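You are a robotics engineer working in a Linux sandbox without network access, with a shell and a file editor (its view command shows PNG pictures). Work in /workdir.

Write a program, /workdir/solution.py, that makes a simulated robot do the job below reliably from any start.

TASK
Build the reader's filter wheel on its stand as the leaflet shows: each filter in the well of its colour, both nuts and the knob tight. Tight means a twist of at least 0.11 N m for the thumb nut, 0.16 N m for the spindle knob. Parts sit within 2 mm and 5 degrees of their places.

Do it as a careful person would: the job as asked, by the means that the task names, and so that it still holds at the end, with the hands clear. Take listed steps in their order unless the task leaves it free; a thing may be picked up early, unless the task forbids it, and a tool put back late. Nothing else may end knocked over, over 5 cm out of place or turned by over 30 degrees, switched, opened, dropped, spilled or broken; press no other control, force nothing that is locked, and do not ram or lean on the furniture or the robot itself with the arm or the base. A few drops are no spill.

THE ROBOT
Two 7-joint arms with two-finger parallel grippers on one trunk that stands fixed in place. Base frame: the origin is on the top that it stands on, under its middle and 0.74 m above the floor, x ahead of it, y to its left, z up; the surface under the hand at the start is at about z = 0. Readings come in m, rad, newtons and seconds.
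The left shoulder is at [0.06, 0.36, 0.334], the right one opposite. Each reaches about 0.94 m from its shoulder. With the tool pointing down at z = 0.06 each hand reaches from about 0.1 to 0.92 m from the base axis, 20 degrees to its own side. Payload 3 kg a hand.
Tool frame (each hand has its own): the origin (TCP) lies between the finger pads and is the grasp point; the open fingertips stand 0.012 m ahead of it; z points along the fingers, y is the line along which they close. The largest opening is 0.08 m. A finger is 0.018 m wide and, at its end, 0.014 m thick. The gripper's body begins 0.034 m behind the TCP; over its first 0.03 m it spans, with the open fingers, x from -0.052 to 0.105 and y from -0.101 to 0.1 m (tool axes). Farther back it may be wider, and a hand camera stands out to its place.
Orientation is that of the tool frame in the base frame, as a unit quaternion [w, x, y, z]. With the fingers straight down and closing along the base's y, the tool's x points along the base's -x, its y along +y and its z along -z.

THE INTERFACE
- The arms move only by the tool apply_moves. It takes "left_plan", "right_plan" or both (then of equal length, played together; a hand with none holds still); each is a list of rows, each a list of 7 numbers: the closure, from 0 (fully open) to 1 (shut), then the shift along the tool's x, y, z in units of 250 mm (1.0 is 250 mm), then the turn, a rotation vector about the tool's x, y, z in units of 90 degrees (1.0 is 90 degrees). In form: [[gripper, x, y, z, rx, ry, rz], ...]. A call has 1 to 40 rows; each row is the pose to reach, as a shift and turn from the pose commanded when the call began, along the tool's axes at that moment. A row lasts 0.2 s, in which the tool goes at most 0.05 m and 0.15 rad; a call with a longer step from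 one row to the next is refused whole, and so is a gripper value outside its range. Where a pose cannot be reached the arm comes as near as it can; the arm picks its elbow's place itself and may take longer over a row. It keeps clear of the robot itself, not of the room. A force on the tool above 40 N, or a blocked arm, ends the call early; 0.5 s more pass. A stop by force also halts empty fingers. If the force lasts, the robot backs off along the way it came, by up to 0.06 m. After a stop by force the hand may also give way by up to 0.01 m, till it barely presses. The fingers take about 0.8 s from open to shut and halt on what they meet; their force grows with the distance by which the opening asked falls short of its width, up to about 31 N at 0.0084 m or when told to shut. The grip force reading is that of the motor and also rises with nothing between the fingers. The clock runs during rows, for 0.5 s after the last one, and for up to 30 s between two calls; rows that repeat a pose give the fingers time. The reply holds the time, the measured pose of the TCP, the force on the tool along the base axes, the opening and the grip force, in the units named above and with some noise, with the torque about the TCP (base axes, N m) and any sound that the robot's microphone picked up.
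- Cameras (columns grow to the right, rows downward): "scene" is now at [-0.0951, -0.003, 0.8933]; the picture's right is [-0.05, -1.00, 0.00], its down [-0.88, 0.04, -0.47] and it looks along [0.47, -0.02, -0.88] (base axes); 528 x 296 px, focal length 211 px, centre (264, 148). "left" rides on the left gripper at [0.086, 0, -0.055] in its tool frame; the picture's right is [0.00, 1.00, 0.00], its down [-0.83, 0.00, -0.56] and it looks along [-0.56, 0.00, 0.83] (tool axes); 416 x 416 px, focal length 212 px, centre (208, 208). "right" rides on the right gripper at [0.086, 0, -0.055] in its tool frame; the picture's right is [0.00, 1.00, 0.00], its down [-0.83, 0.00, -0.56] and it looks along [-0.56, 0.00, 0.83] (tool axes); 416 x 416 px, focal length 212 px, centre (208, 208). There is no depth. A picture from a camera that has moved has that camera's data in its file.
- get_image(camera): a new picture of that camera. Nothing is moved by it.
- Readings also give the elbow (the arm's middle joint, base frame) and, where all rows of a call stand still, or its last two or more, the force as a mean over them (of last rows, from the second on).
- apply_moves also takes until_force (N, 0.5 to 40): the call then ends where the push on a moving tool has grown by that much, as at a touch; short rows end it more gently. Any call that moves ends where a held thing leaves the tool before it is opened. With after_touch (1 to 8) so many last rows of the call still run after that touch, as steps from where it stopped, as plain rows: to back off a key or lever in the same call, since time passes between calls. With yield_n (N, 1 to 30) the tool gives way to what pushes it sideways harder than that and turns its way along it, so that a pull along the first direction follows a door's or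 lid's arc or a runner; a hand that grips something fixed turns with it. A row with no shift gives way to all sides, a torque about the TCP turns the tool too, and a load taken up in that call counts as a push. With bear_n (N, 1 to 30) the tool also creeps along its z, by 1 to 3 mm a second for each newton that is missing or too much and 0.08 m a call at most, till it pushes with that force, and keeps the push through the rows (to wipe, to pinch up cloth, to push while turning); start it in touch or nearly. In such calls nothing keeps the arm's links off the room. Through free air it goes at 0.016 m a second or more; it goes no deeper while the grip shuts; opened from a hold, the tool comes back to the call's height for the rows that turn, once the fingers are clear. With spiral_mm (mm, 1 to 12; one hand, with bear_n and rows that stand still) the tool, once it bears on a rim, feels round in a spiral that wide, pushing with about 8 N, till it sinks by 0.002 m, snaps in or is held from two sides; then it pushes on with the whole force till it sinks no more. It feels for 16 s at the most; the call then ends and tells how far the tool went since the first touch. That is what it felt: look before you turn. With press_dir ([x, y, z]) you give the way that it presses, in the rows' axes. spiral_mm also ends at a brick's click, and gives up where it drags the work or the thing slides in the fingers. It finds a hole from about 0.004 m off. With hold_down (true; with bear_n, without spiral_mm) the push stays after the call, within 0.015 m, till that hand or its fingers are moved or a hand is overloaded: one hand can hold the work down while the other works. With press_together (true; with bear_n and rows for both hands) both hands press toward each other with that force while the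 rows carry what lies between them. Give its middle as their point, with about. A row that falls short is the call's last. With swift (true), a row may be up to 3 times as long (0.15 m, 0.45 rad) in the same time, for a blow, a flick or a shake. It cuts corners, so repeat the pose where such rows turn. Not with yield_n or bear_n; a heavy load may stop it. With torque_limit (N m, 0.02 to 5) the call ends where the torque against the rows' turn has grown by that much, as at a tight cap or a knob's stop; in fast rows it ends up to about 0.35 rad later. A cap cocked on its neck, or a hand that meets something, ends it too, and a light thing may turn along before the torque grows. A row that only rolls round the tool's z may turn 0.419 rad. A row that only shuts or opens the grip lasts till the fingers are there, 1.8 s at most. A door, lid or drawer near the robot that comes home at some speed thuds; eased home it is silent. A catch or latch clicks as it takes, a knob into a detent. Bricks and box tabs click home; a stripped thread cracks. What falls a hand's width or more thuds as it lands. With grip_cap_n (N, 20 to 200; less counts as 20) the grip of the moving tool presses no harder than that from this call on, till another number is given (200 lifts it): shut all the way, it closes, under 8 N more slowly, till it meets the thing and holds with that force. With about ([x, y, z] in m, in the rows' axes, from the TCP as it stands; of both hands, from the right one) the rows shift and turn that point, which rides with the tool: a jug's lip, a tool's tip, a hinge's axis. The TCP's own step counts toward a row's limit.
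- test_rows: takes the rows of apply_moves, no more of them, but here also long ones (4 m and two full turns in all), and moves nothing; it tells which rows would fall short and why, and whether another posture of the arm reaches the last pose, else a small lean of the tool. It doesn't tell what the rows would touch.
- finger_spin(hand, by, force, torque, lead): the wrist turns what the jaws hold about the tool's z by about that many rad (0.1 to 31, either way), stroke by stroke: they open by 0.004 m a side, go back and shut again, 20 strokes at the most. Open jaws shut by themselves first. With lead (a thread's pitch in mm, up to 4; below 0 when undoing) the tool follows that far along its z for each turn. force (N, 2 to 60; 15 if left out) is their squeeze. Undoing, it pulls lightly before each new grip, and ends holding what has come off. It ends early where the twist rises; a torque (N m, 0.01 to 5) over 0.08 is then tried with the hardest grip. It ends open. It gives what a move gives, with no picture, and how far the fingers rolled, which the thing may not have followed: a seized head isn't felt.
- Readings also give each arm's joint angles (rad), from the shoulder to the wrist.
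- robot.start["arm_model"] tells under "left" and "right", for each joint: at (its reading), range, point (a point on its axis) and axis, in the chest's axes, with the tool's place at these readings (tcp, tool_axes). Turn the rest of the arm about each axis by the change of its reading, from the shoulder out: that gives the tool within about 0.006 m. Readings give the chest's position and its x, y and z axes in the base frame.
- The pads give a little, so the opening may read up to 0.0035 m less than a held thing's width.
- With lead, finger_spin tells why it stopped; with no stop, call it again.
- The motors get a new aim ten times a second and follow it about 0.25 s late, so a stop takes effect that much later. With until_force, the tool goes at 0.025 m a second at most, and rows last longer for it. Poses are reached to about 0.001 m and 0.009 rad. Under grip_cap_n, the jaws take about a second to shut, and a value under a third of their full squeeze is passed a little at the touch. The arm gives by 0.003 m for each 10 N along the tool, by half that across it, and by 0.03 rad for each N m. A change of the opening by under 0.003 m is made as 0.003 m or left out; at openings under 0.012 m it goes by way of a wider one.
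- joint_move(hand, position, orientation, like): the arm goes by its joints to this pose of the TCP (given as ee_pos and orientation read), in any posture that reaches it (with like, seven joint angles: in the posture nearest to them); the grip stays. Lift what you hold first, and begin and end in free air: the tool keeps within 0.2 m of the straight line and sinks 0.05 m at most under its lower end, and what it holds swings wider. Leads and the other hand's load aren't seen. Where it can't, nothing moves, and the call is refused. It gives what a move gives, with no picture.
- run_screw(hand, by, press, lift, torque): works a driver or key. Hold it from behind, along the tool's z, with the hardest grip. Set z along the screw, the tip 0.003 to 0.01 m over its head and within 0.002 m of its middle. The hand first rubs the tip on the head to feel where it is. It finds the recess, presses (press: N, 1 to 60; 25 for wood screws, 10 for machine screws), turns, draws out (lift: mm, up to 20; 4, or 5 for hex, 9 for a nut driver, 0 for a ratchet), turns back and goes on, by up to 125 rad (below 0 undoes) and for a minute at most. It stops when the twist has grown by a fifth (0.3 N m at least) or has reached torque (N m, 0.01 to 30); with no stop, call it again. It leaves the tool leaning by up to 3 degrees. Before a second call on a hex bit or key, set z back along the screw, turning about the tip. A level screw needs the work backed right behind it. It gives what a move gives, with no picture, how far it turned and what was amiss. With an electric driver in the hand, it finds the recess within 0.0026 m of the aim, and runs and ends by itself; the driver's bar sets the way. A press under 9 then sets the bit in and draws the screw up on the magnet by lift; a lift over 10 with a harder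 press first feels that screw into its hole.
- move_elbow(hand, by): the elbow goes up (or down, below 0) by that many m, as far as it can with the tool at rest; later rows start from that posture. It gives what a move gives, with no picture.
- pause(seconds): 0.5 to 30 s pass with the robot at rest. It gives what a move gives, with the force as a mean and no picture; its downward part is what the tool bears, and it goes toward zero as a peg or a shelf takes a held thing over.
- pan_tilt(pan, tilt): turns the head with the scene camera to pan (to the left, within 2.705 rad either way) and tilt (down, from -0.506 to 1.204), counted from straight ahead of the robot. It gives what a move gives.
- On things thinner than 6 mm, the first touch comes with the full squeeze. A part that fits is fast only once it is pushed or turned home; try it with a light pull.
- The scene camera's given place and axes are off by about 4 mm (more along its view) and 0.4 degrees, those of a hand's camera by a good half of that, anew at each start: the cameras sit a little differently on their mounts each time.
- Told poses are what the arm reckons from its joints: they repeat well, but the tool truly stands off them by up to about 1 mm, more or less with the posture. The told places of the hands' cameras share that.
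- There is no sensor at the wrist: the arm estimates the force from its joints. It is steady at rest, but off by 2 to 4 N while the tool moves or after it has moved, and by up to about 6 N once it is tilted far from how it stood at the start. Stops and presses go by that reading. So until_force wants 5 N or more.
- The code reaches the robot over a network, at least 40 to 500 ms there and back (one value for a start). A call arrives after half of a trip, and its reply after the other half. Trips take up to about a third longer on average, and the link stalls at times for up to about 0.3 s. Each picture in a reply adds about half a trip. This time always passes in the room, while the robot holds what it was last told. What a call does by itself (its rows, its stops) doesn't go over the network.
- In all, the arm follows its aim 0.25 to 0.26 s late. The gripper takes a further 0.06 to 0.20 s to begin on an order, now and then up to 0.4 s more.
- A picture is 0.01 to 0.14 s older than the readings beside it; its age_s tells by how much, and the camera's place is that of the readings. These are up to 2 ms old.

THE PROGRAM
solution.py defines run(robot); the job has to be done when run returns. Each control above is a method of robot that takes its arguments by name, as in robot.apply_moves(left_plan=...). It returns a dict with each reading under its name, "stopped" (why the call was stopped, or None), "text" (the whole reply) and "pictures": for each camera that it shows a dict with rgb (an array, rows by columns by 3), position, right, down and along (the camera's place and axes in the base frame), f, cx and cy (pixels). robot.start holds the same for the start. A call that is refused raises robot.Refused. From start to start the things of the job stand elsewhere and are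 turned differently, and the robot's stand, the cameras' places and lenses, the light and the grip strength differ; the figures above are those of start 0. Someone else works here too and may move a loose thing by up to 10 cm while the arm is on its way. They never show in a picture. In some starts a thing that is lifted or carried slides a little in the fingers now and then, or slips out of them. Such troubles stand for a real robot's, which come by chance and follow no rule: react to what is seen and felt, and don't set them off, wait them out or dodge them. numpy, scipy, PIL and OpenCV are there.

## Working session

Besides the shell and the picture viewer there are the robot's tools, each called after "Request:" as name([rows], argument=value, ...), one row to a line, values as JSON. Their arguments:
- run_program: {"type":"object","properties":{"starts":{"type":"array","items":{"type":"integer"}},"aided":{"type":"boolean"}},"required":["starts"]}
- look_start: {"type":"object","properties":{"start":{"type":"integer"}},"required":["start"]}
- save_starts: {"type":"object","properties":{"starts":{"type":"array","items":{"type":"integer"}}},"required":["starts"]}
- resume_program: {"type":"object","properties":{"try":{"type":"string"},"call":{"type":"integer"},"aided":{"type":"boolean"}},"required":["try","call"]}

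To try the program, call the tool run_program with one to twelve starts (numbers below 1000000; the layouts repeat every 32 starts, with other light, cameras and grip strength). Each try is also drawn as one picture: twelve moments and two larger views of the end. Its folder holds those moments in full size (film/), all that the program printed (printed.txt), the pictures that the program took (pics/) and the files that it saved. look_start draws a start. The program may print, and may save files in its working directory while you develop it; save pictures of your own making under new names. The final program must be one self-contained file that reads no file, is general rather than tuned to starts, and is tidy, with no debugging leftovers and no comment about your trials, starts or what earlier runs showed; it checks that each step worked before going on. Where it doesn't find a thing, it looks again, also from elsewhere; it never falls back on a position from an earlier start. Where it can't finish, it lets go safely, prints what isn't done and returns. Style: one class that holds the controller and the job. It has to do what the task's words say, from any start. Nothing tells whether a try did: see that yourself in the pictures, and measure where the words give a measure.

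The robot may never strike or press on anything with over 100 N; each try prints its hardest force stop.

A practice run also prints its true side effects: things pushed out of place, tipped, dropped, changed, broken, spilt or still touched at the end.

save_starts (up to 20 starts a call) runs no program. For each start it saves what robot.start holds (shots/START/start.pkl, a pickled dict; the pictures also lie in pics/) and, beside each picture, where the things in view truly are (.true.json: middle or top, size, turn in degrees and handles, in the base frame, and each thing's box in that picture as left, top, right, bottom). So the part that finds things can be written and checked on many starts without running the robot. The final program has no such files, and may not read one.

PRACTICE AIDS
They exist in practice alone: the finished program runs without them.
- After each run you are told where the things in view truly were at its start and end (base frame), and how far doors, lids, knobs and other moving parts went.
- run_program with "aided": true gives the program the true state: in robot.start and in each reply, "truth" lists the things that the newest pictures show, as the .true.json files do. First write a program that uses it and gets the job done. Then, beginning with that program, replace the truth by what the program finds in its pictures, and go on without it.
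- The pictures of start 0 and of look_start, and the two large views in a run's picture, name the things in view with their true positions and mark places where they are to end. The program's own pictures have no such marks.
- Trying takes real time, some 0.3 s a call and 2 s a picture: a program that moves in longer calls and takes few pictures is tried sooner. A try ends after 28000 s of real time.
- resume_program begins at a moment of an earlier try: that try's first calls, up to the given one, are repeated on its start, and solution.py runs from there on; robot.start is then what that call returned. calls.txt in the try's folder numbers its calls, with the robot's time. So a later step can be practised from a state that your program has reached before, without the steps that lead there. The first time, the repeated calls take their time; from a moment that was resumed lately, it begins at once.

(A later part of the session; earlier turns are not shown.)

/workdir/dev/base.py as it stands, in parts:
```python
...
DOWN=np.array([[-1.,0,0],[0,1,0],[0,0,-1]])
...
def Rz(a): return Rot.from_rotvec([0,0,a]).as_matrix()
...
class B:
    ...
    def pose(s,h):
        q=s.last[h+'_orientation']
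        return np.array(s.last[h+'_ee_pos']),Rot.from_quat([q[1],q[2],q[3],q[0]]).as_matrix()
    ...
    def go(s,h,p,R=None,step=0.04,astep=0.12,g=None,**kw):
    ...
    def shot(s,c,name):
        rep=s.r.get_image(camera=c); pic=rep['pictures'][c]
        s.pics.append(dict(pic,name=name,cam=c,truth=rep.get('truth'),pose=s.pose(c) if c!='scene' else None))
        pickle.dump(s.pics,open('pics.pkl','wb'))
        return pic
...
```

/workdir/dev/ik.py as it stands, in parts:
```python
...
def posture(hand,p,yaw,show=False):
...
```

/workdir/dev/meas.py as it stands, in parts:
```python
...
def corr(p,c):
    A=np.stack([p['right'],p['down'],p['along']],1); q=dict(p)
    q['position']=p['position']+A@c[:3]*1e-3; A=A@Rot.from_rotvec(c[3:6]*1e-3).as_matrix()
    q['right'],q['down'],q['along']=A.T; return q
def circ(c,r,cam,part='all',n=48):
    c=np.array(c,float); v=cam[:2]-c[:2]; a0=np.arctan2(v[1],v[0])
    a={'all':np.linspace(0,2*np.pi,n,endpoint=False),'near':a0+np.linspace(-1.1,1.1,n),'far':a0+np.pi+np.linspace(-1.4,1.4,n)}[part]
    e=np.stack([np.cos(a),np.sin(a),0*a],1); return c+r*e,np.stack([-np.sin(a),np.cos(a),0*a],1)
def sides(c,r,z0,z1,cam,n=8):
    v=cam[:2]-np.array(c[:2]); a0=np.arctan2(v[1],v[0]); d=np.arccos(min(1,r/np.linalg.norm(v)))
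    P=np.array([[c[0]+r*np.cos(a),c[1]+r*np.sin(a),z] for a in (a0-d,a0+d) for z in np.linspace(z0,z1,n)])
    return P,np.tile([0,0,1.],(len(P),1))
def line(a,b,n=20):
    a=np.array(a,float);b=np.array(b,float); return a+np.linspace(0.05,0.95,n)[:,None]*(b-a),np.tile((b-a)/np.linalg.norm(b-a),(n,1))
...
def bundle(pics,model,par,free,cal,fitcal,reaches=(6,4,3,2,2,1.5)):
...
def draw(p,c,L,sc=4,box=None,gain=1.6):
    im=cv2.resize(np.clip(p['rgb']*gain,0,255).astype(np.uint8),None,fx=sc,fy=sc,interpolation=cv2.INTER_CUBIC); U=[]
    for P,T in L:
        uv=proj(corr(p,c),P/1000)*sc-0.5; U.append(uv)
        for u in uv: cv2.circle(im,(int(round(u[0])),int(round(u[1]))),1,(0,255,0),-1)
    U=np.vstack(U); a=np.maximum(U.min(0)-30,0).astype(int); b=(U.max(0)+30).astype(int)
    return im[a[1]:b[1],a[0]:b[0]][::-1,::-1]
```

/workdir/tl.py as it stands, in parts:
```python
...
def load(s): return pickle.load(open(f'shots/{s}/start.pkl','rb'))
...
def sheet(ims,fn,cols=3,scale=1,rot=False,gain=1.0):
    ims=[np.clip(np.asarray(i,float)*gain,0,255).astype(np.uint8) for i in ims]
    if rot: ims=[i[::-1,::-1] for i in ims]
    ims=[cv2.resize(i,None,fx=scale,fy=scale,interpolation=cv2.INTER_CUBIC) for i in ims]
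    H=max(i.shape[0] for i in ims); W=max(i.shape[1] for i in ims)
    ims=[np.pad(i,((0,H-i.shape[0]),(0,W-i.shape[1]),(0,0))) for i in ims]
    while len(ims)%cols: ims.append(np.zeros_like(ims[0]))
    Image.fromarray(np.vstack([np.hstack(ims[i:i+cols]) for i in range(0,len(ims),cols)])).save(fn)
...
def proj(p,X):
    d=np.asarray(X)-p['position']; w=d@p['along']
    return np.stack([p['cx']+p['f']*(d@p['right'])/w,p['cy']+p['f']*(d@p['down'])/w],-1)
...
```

View /workdir/v/a.png

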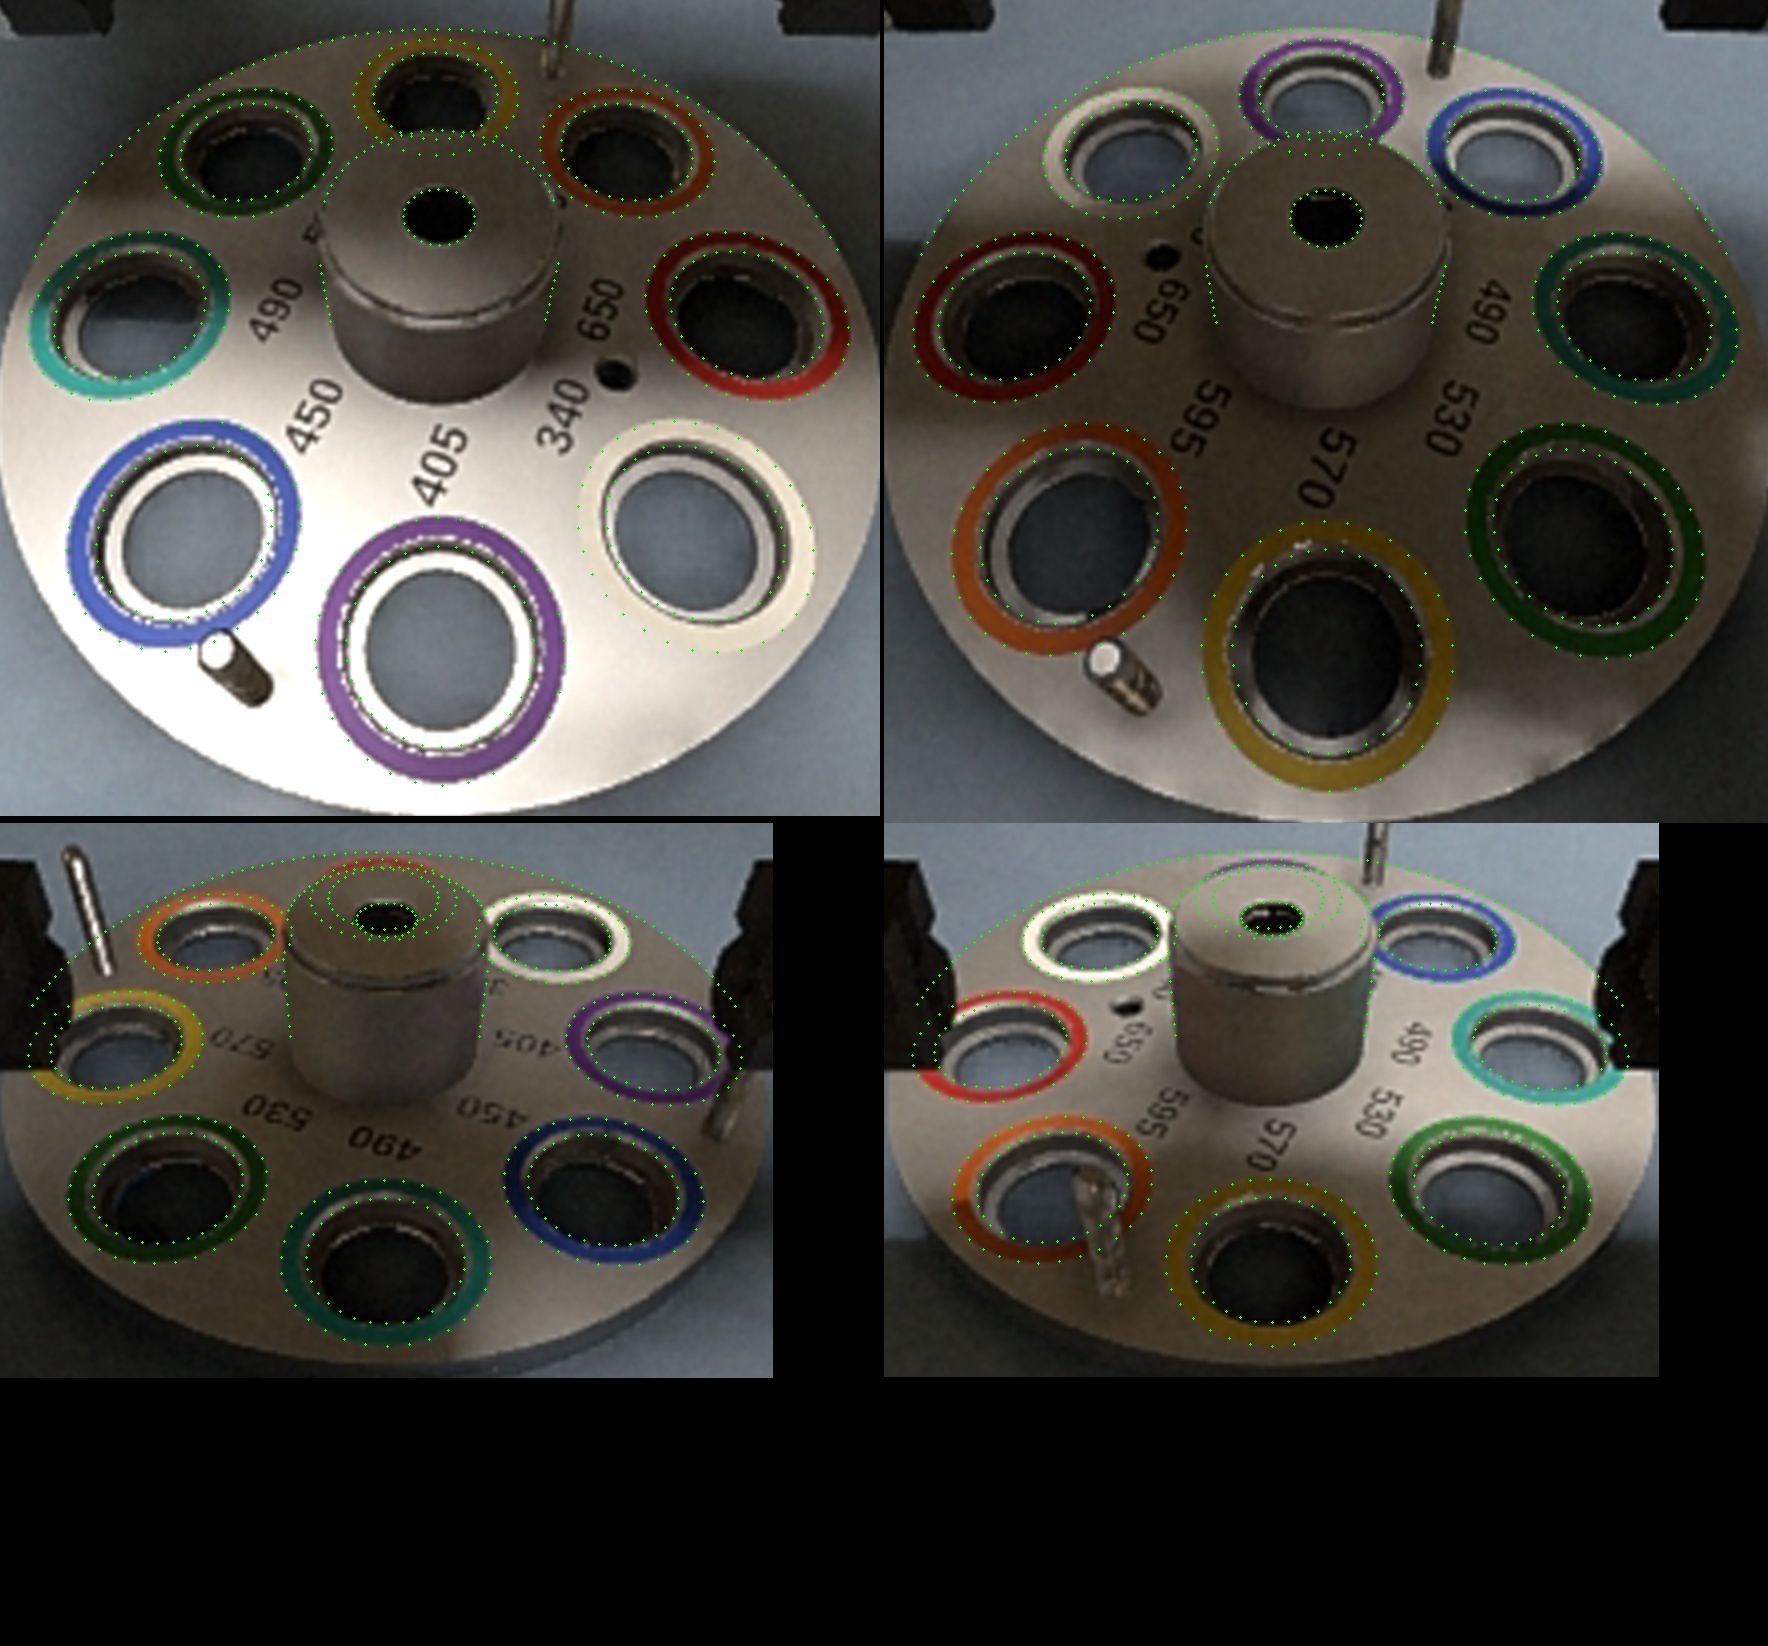

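```bash
cd /workdir; cat > dev/m2.py <<'E'
from meas import *
P=pickle.load(open('runs/004_start0/pics.pkl','rb'))
dw,c=pickle.load(open('dev/w.pkl','rb'))
def pol(d,r,a,z): a=np.radians(d['a']+a); return [d['x']+r*np.cos(a),d['y']+r*np.sin(a),z]
def wheel(d,cam):
    L=[circ(pol(d,d['rp'],270,8),d['rph'],cam,n=16)]
    for a in (0,180):
        L+=[sides(pol(d,d['rst'],a,0),d['rr'],11,24,cam),circ(pol(d,d['rst'],a,d['zs']),d['rt'],cam,'far',8)]
    return L
dw.update(rp=29,rph=2.5,rst=63,rr=2.5,zs=30,rt=2)
W=P[13:23]
dw,_=bundle(W,wheel,dw,['rp','rph','rst','rr','zs'],c,False,(4,3,2,2))
ims=[draw(W[i],c,wheel(dw,W[i]['position']*1000),3) for i in (2,8)]
def stand(d,cam):
    h=d['h']; C=[pol(d,h*2**.5,45+90*k,d['zb']) for k in range(4)]; o=[d['x'],d['y']]
    L=[]
    for k in range(4):
        m=(np.array(C[k])+C[(k+1)%4])/2; n=m[:2]-o
        if n@(cam[:2]-m[:2])<0: L.append(line(C[k],C[(k+1)%4]))
        L.append(circ(pol(d,d['sc']*2**.5,45+90*k,d['zsc']),d['rsc'],cam,n=12))
    L+=[circ([*o,d['zp']],d['R'],cam,'far',40),sides(o,d['r1'],35,d['z1']-4,cam),sides(o,d['r2'],d['z1']+4,d['z2']-3,cam),circ([*o,d['z2']],2.3,cam,'far',6)]
    q=pol(d,d['rp'],d['ap'],0); L+=[sides(q,d['rq'],d['zp']+2,d['zp']+7,cam,4),circ([q[0],q[1],d['zq']],1.5,cam,'far',6)]
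    return L
S=P[0:13]
d=dict(x=334.5,y=-50.3,a=0,h=85,zb=8,sc=77,zsc=9,rsc=4,zp=28,R=38,r1=5,z1=74,r2=3,z2=88,rp=29,ap=180,rq=2,zq=38)
d,_=bundle(S,stand,d,['x','y','a','h','zp','R','sc'],c,False,(8,6,4,3))
d,_=bundle(S,stand,d,[k for k in d if k not in('z1',)],c,False,(4,3,2,2))
ims+=[draw(S[i],c,stand(d,S[i]['position']*1000),3) for i in (0,3,8,11)]
SL=P[42:48]
dl,cl=bundle(SL,stand,d,['x','y','a'],np.zeros(6),True,(8,6,4,3,2,2))
dl,cl=bundle(SL,stand,dl,['x','y','a'],cl,True,(3,2,2))
pickle.dump((d,c,cl),open('dev/s.pkl','wb'))
sheet(ims,'v/a.png',2)
E
time python3 dev/m2.py
```

```text
n 521 med 0.306 {'rp': 30.6, 'rph': 2.85, 'rst': 63.11, 'rr': 2.4, 'zs': 32.25} [ 2.554  0.333 -0.827 -4.58   2.485  0.942]Traceback (most recent call last):
  File "/workdir/dev/m2.py", line 26, in <module>
    d,_=bundle(S,stand,d,['x','y','a','h','zp','R','sc'],c,False,(8,6,4,3))
        ~~~~~~^^^^^^^^^^^^^^^^^^^^^^^^^^^^^^^^^^^^^^^^^^^^^^^^^^^^^^^^^^^^^
  File "/workdir/dev/meas.py", line 43, in bundle
    r=least_squares(res,x,loss='cauchy',f_scale=max(0.3,reach/5),diff_step=None,max_nfev=8); x=r.x
    return func(*args, **kwargs)
    result = trf(vector_fun.fun, vector_fun.jac, x0, f0, J0, lb, ub, ftol, xtol,
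                 gtol, max_nfev, x_scale, loss_function, tr_solver,
                 tr_options.copy(), verbose, callback=callback_wrapped)
    return trf_no_bounds(
        fun, jac, x0, f0, J0, ftol, xtol, gtol, max_nfev, x_scale,
        loss_function, tr_solver, tr_options, verbose, callback=callback)
    f_new = fun(x_new)
    self._update_fun()
    ~~~~~~~~~~~~~~~~^^
    self.f = self.fun_wrapped(xp_copy(self.x))
             ~~~~~~~~~~~~~~~~^^^^^^^^^^^^^^^^^
    return np.atleast_1d(self.fun(x))
                         ~~~~~~~~^^^
    return self.f(x, *self.args, **self.kwargs)
           ~~~~~~^^^^^^^^^^^^^^^^^^^^^^^^^^^^^^
  File "/workdir/dev/meas.py", line 42, in res
    d,c=unpack(x); return np.concatenate([((proj(corr(p,c),pts(d,p)[0])-u)*n).sum(1)[ok] for p,(u,n,ok) in zip(pics,obs)])
                                            ~~~~~~~~~~~~~~~~~~~~~~~~~~~^~
ValueError: operands could not be broadcast together with shapes (200,2) (220,2) 

real	0m1.272s
user	0m1.360s
sys	0m0.153s
```

View /workdir/v/a.png

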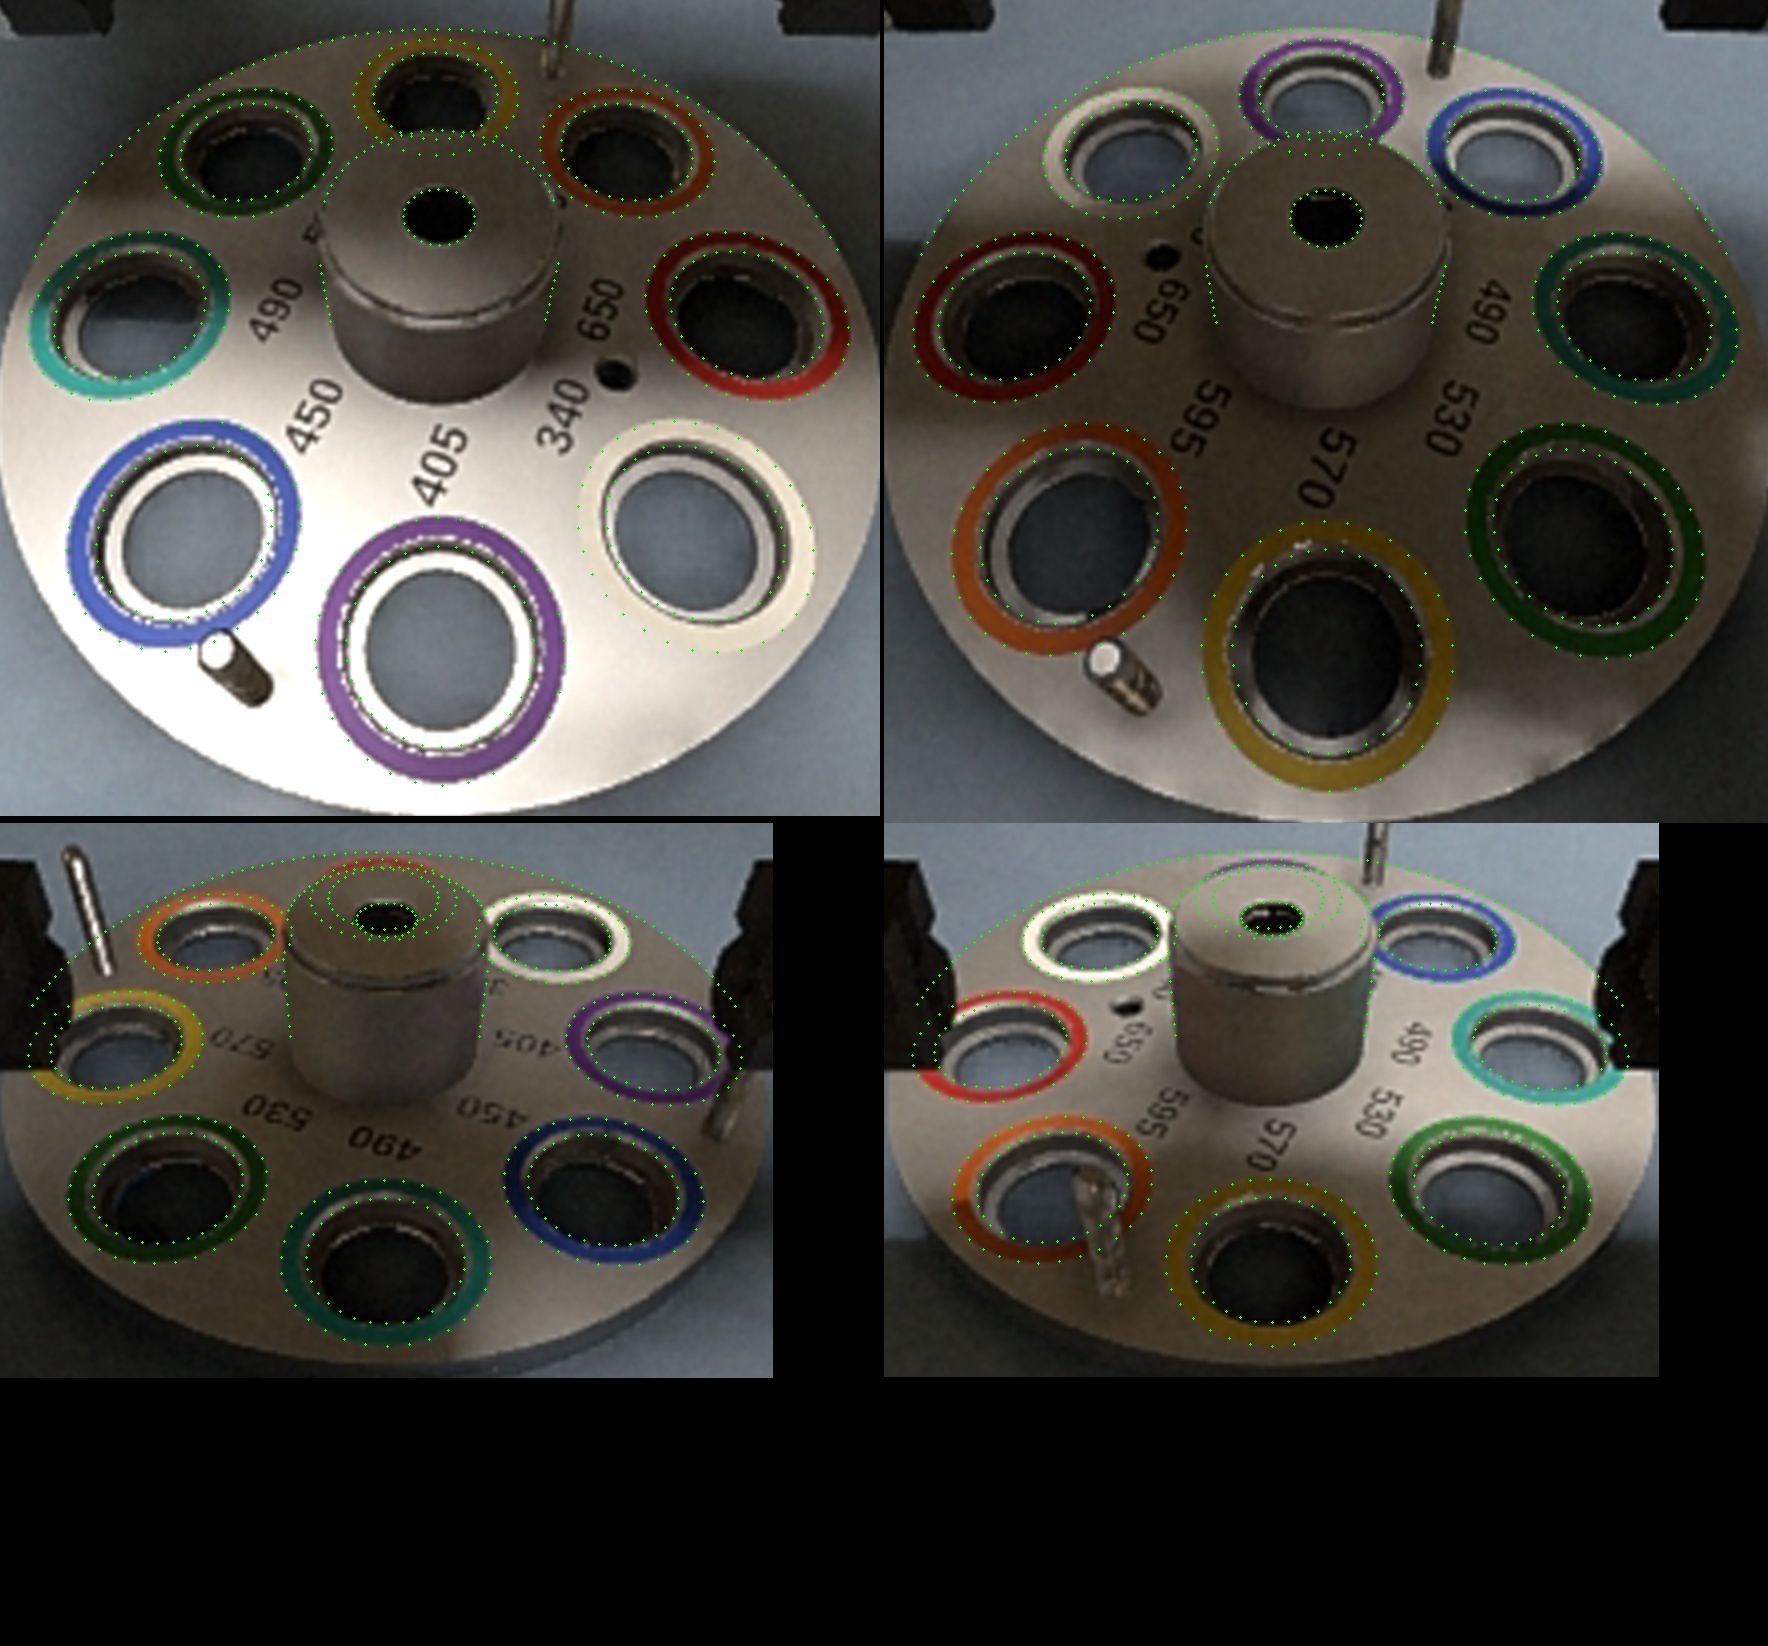

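```bash
cd /workdir; rm v/a.png; sed -i 's/if n@(cam\[:2\]-m\[:2\])<0: L/if np.array([-1,0,0,-1,1,0,0,1]).reshape(4,2)[(k+3)%4]@(cam[:2]-[335,-50])<80: L/' dev/m2.py; time python3 dev/m2.py 2>&1 | tail -12
```

```text
n 521 med 0.306 {'rp': 30.6, 'rph': 2.85, 'rst': 63.11, 'rr': 2.4, 'zs': 32.25} [ 2.554  0.333 -0.827 -4.58   2.485  0.942]
n 2235 med 0.405 {'x': 329.39, 'y': -54.95, 'a': -0.03, 'h': 84.44, 'zp': 28.25, 'R': 38.1, 'sc': 76.54} [ 2.554  0.333 -0.827 -4.58   2.485  0.942]
n 2212 med 0.234 {'x': 329.45, 'y': -54.96, 'a': -0.03, 'h': 84.98, 'zb': 6.84, 'sc': 76.1, 'zsc': 10.25, 'rsc': 3.84, 'zp': 28.33, 'R': 38.0, 'r1': 4.88, 'r2': 2.84, 'z2': 87.86, 'rp': 31.05, 'ap': 180.0, 'rq': 2.34, 'zq': 40.16} [ 2.554  0.333 -0.827 -4.58   2.485  0.942]
n 1165 med 0.235 {'x': 331.14, 'y': -54.12, 'a': -8.51} [ 12.441   0.889  -1.017   3.49  -87.786 122.71 ]
n 1166 med 0.235 {'x': 331.1, 'y': -54.07, 'a': -9.12} [ 13.361   1.009  -0.951   3.503 -93.804 131.535]
real	0m8.017s
user	0m13.176s
sys	0m0.220s
```

```bash
cd /workdir; python3 - <<'E'
import re
s=open('dev/meas.py').read()
s=s.replace("for p,(u,n,ok) in zip(pics,obs)])","for p,(u,n,ok) in zip(pics,obs)]+[np.array(c)/[10,10,10,10,10,10]*fitcal])")
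open('dev/meas.py','w').write(s)
E
cat > dev/m3.py <<'E'
from meas import *
P=pickle.load(open('runs/004_start0/pics.pkl','rb'))
ds,c,cl=pickle.load(open('dev/s.pkl','rb'))
def pol(d,r,a,z): a=np.radians(d['a']+a); return [d['x']+r*np.cos(a),d['y']+r*np.sin(a),z]
def plate(d,cam):
    o=[d['x'],d['y']]
    L=[circ([*o,d['t']],d['R'],cam,'far',60),circ([*o,0],d['R'],cam,'near',40)]
    for k in range(8): L+=[circ(pol(d,d['rw'],22.5+45*k,0),d['rh'],cam,'far',12),circ(pol(d,d['rw'],22.5+45*k,d['t']),d['rh'],cam,'near',12)]
    if d['more']:
        for a in (0,180): L+=[circ(pol(d,d['rs'],a,d['t']),d['rsh'],cam,'near',6),circ(pol(d,d['rs'],a,0),d['rsh'],cam,'far',6)]
        L+=[circ([*o,d['zc']],d['ri'],cam,'near',20),circ([*o,0],d['ri'],cam,'far',20),circ([*o,d['zc']],d['rc'],cam,'far',20)]
    return L
PL=P[34:42]
d=dict(x=535,y=355,a=68,t=3,R=72,rw=52,rh=9,rs=63,rsh=3.2,zc=15,ri=18.5,rc=24,more=0)
d,cl=bundle(PL,plate,d,['x','y','a'],np.zeros(6),True,(8,6,4,3))
d,cl=bundle(PL,plate,d,['x','y','a','t','R','rw','rh'],cl,True,(3,2,2))
d['more']=1
d,_=bundle(PL,plate,d,['rs','rsh','zc','ri','rc'],cl,False,(4,3,2,2))
ims=[draw(PL[i],cl,plate(d,PL[i]['position']*1000),3,gain=5) for i in (2,7)]
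P0=pickle.load(open('runs/003_start0/pics.pkl','rb'))
def cyl(d,cam):
    o=[d['x'],d['y']]
    L=[circ([*o,d['h']],d['rt'],cam,'far',20),circ([*o,0],d['rb'],cam,'near',20),sides(o,d['r'],3,11,cam)]
    if d['ri']>0: L.append(circ([*o,d['h']],d['ri'],cam,'all',20))
    return L
for i,d in ((15,dict(x=548,y=-372,h=14,rt=21.5,rb=21.5,r=20,ri=5.5)),(16,dict(x=414,y=-476,h=19,rt=13,rb=16,r=16,ri=0)),(17,dict(x=424,y=87,h=14,rt=10,rb=10,r=10,ri=2.8)),(18,dict(x=191,y=-100,h=14,rt=12.5,rb=12.5,r=12.5,ri=9.5))):
    d,_=bundle([P0[i]],cyl,d,['x','y'],c,False,(4,3,2))
    d,_=bundle([P0[i]],cyl,d,['x','y','rt','r','rb']+['ri']*(d['ri']>0),c,False,(2,1.5))
    ims.append(draw(P0[i],c,cyl(d,P0[i]['position']*1000),7,gain=3))
S=P[0:13]
for i in (0,11): ims.append(cv2.resize(np.clip(S[i]['rgb'][200:380,150:260]*2.0,0,255).astype(np.uint8),None,fx=3,fy=3,interpolation=cv2.INTER_CUBIC)[::-1,::-1])
sheet(ims,'v/a.png',2)
E
time python3 dev/m3.py 2>&1 | tail -14
```

```text
n 2123 med 0.619 {'x': 536.13, 'y': 355.83, 'a': 67.27} [-0.561 -0.764 -1.068 -1.521 -3.652 -2.227]
n 2108 med 0.189 {'x': 536.09, 'y': 355.81, 'a': 68.07, 't': 1.67, 'R': 72.11, 'rw': 51.99, 'rh': 9.63} [-0.394 -0.665 -0.439  2.926 -4.555 -0.688]
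n 2573 med 0.197 {'rs': 62.94, 'rsh': 2.76, 'zc': 13.76, 'ri': 18.32, 'rc': 23.92} [-0.394 -0.665 -0.439  2.926 -4.555 -0.688]
n 81 med 0.481 {'x': 547.63, 'y': -371.85} [ 2.554  0.333 -0.827 -4.58   2.485  0.942]
n 80 med 0.143 {'x': 548.02, 'y': -371.82, 'rt': 21.14, 'r': 20.9, 'rb': 21.07, 'ri': 6.08} [ 2.554  0.333 -0.827 -4.58   2.485  0.942]
n 42 med 0.066 {'x': 413.82, 'y': -476.26} [ 2.554  0.333 -0.827 -4.58   2.485  0.942]
n 42 med 0.046 {'x': 413.73, 'y': -476.27, 'rt': 13.05, 'r': 15.89, 'rb': 16.0} [ 2.554  0.333 -0.827 -4.58   2.485  0.942]
n 62 med 0.181 {'x': 422.46, 'y': 86.29} [ 2.554  0.333 -0.827 -4.58   2.485  0.942]
n 61 med 0.097 {'x': 422.74, 'y': 86.31, 'rt': 9.62, 'r': 9.96, 'rb': 11.03, 'ri': 2.66} [ 2.554  0.333 -0.827 -4.58   2.485  0.942]
n 77 med 0.434 {'x': 190.83, 'y': -100.43} [ 2.554  0.333 -0.827 -4.58   2.485  0.942]
n 77 med 0.097 {'x': 190.74, 'y': -100.49, 'rt': 12.04, 'r': 12.17, 'rb': 11.92, 'ri': 9.34} [ 2.554  0.333 -0.827 -4.58   2.485  0.942]
real	0m5.341s
user	0m7.750s
sys	0m0.280s
```

View /workdir/v/a.png

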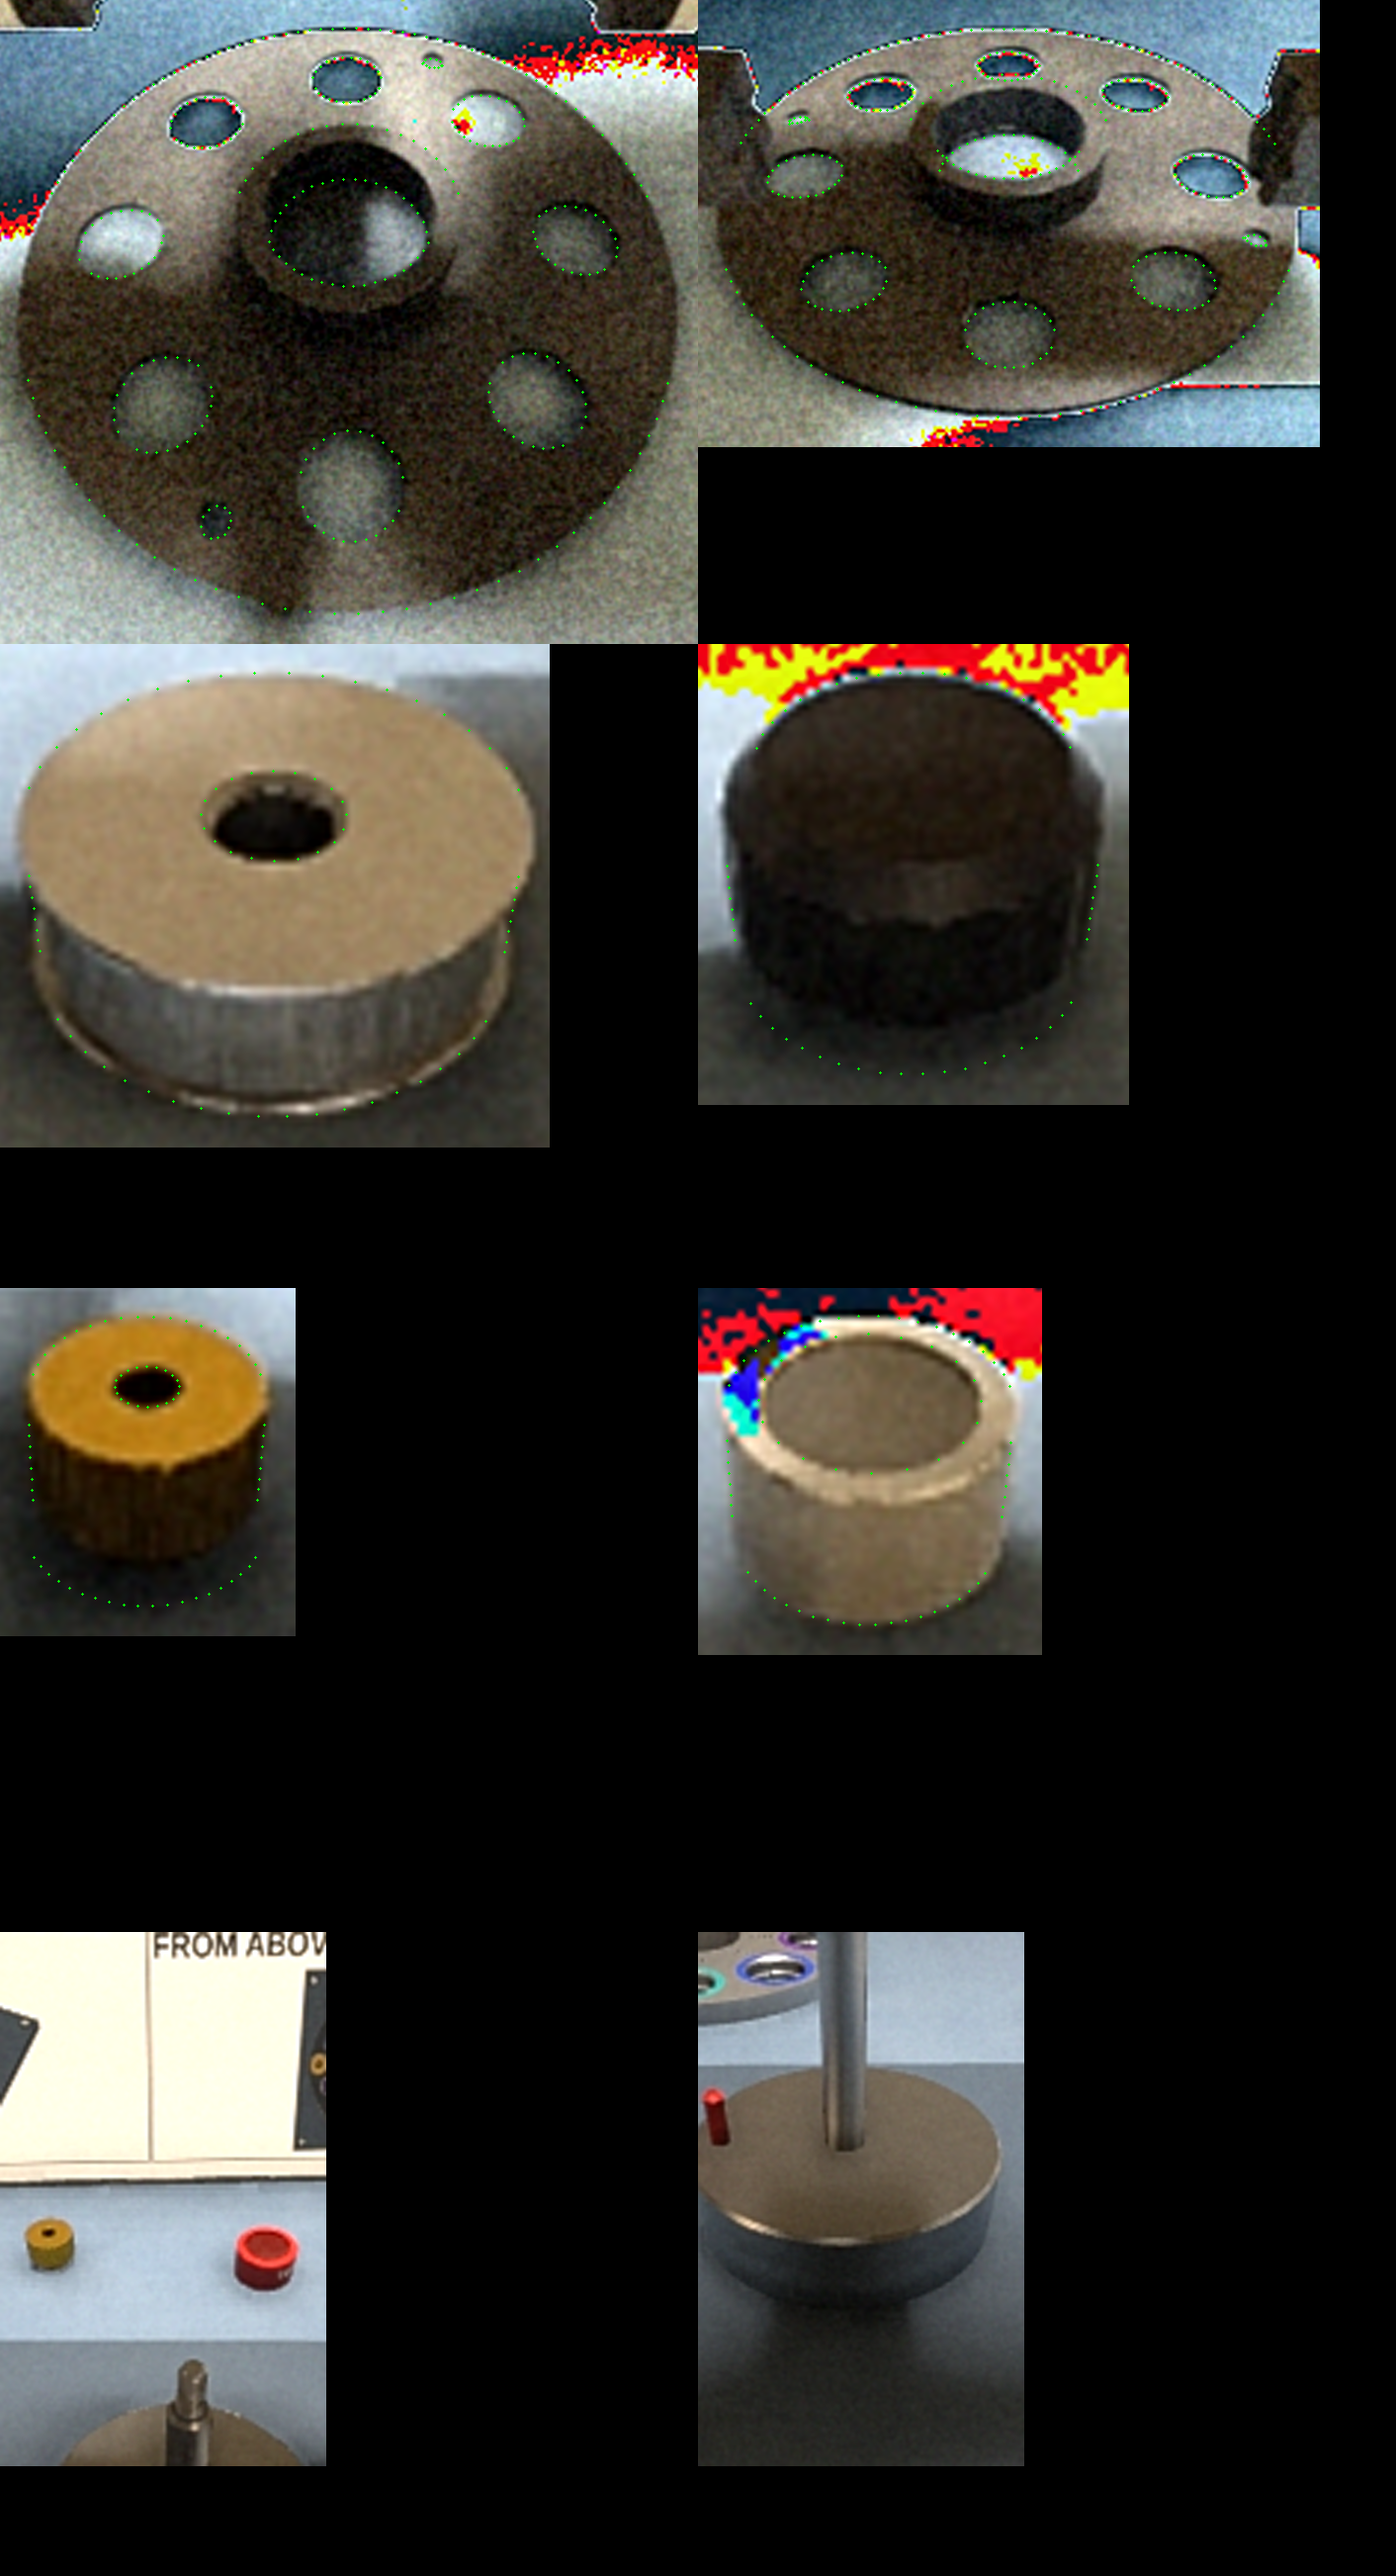

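```bash
cd /workdir; sed -i "s/np.clip(p\['rgb'\]\*gain/np.clip(p['rgb']*float(gain)/" dev/meas.py; cat > dev/m4.py <<'E'
from meas import *
P=pickle.load(open('runs/004_start0/pics.pkl','rb'))
ds,c,cl=pickle.load(open('dev/s.pkl','rb'))
ims=[]
for i,w in ((27,23.9),(24,56)):
    p=corr(P[i],c); t,R=P[i]['pose']
    print(R.T@(P[i]['position']-t),R.T@P[i]['along'])
    ys=np.arange(-10,80,0.125); zs=np.arange(-45,20,0.125)
    X=np.stack([np.full((len(zs),len(ys)),9.),*np.meshgrid(ys,zs)],-1)/1000
    uv=(proj(p,X@R.T+t)-0.5).astype(np.float32)
    im=cv2.remap((255*(p['rgb']/255.)**0.55).astype(np.uint8),uv[...,0],uv[...,1],cv2.INTER_CUBIC)
    for y in range(0,70,10): u=int((y+w/2+10)*8); cv2.line(im,(u,0),(u,600),(0,255,0)); cv2.putText(im,str(y),(u+2,12),0,0.4,(0,255,0))
    for z in range(-40,20,10): v=int((z+45)*8); cv2.line(im,(0,v),(800,v),(0,255,0)); cv2.putText(im,str(z),(2,v-2),0,0.4,(0,255,0))
    ims.append(im)
sheet(ims,'v/a.png',2)
E
python3 dev/m4.py
```

```text
[ 0.086 -0.    -0.054] [-0.561 -0.     0.828]
[ 0.086 -0.    -0.054] [-0.561 -0.     0.828]
```

View /workdir/v/a.png

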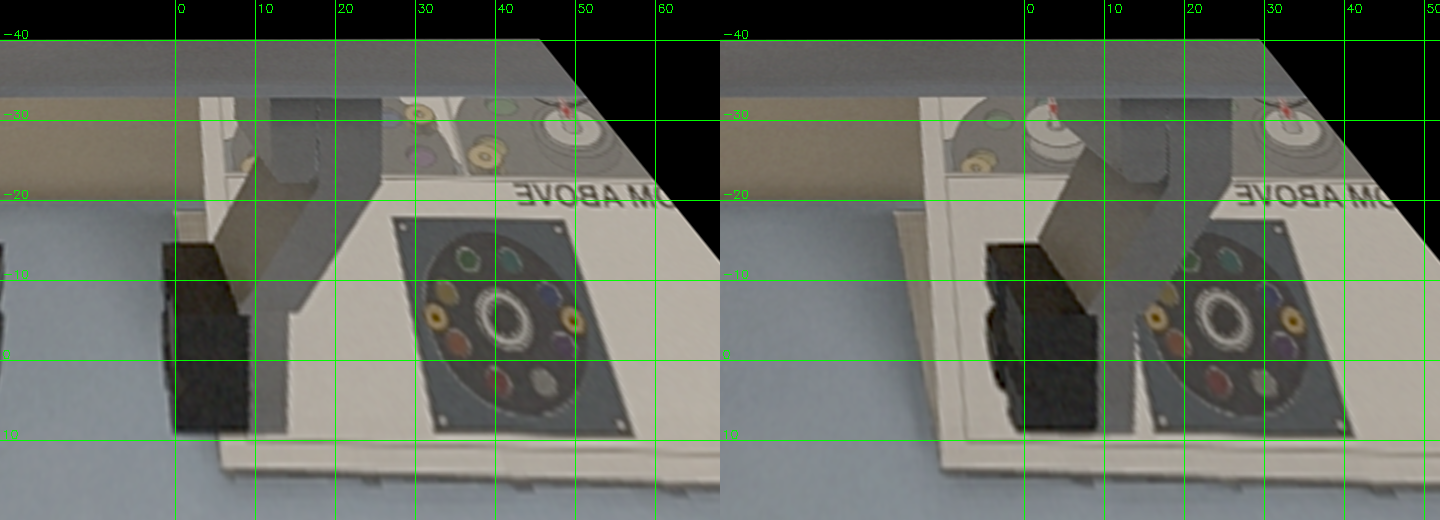

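```bash
cd /workdir; cat dev/base.py dev/ik.py > solution.py; cat >> solution.py <<'E'
np.set_printoptions(precision=2,suppress=True,linewidth=170)
def quat(R):
    q=Rot.from_matrix(R).as_quat(); return [float(q[3]),*map(float,q[:3])]
def jm(b,h,p,yaw,q=None):
    p=np.array(p,float)
    if q is None: q=posture(h,p,yaw)[2]
    try: b.last=b.r.joint_move(hand=h,position=[float(x) for x in p],orientation=quat(Rz(yaw)@DOWN),like=[float(x) for x in q])
    except b.r.Refused as e: print('REFUSED',h,p,yaw,q,e); return False
    return True
def err(b,h,p,R):
    P,Q=b.pose(h); return np.r_[(P-p)*1000,Rot.from_matrix(Q@R.T).as_rotvec()*1000]
def run(robot):
    b=B(robot); h='right'
    jm(b,'left',[0.48,0.36,0.32],0)
    jm(b,h,[0.4,-0.2,0.15],0)
    S=np.array([0.3295,-0.055,0])
    for y in (0,1.5):
        p=S+[0,0,0.14]; R=Rz(y)@DOWN; jm(b,h,p,y); print('jm',err(b,h,p,R))
        for k in range(4): b.go(h,p,R); print('  it',err(b,h,p,R),b.last[h+'_force'])
        b.last=robot.pause(seconds=2); print('  pause',err(b,h,p,R))
        p=p-[0,0,0.03]
        for k in range(3): b.go(h,p,R,step=0.005); print('  down',err(b,h,p,R),b.last[h+'_force'])
    jm(b,h,S+[0,0,0.14],0)
    b.go(h,S+[0,-0.13,0.14],DOWN); b.go(h,[0.44,-0.14,0.03],DOWN,g=0.7)
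    t=b.last['t']
    b.go(h,[0.44,-0.14,0.0],DOWN,step=0.002,until_force=6); print('table',b.pose(h)[0]*1000,b.last[h+'_force'],b.last['t']-t); print(b.last['text'])
    b.go(h,[0.44,-0.14,0.14],DOWN,g=0.68)
    for dx,dy in [(0.026,0.045),(0.022,0.045),(0.03,0.045),(0.036,0.04),(0.045,0.03),(-0.022,0.045),(-0.026,0.045),(-0.03,0.045),(-0.036,0.04),(-0.045,0.03),(0.0,0.052),(0.063,0),(0.086,0)]:
        p=S+[dx,-dy,0.12]; b.go(h,p,DOWN); b.go(h,p-[0,0,0.055],DOWN)
        b.go(h,p-[0,0,0.078],DOWN,step=0.002,until_force=6); print('spindle at tool x',dx,dy,b.pose(h)[0]*1000,b.last[h+'_force'],bool(b.last['stopped']))
        b.go(h,p,DOWN)
    b.g[h]=0
    for p,y in (([0.22,-0.1,0.14],2.7),([0.2,0.0,0.2],3.3),([0.18,-0.15,0.14],2.2)):
        if jm(b,h,p,y): b.shot(h,'mast')
    jm(b,h,[0.4,-0.35,0.2],0)
    for p,y in (([0.5,-0.45,0.2],1.2),([0.45,-0.35,0.25],0.7),([0.42,-0.1,0.3],0),([0.42,-0.35,0.25],3.14),([0.42,-0.35,0.25],-1.57)):
        if jm(b,h,p,y): b.shot(h,'leaf')
    b.last=robot.pan_tilt(pan=0,tilt=1.15); print(b.last['pictures'].keys()); b.shot('scene','scene')
E
```

```text
(no output)
```

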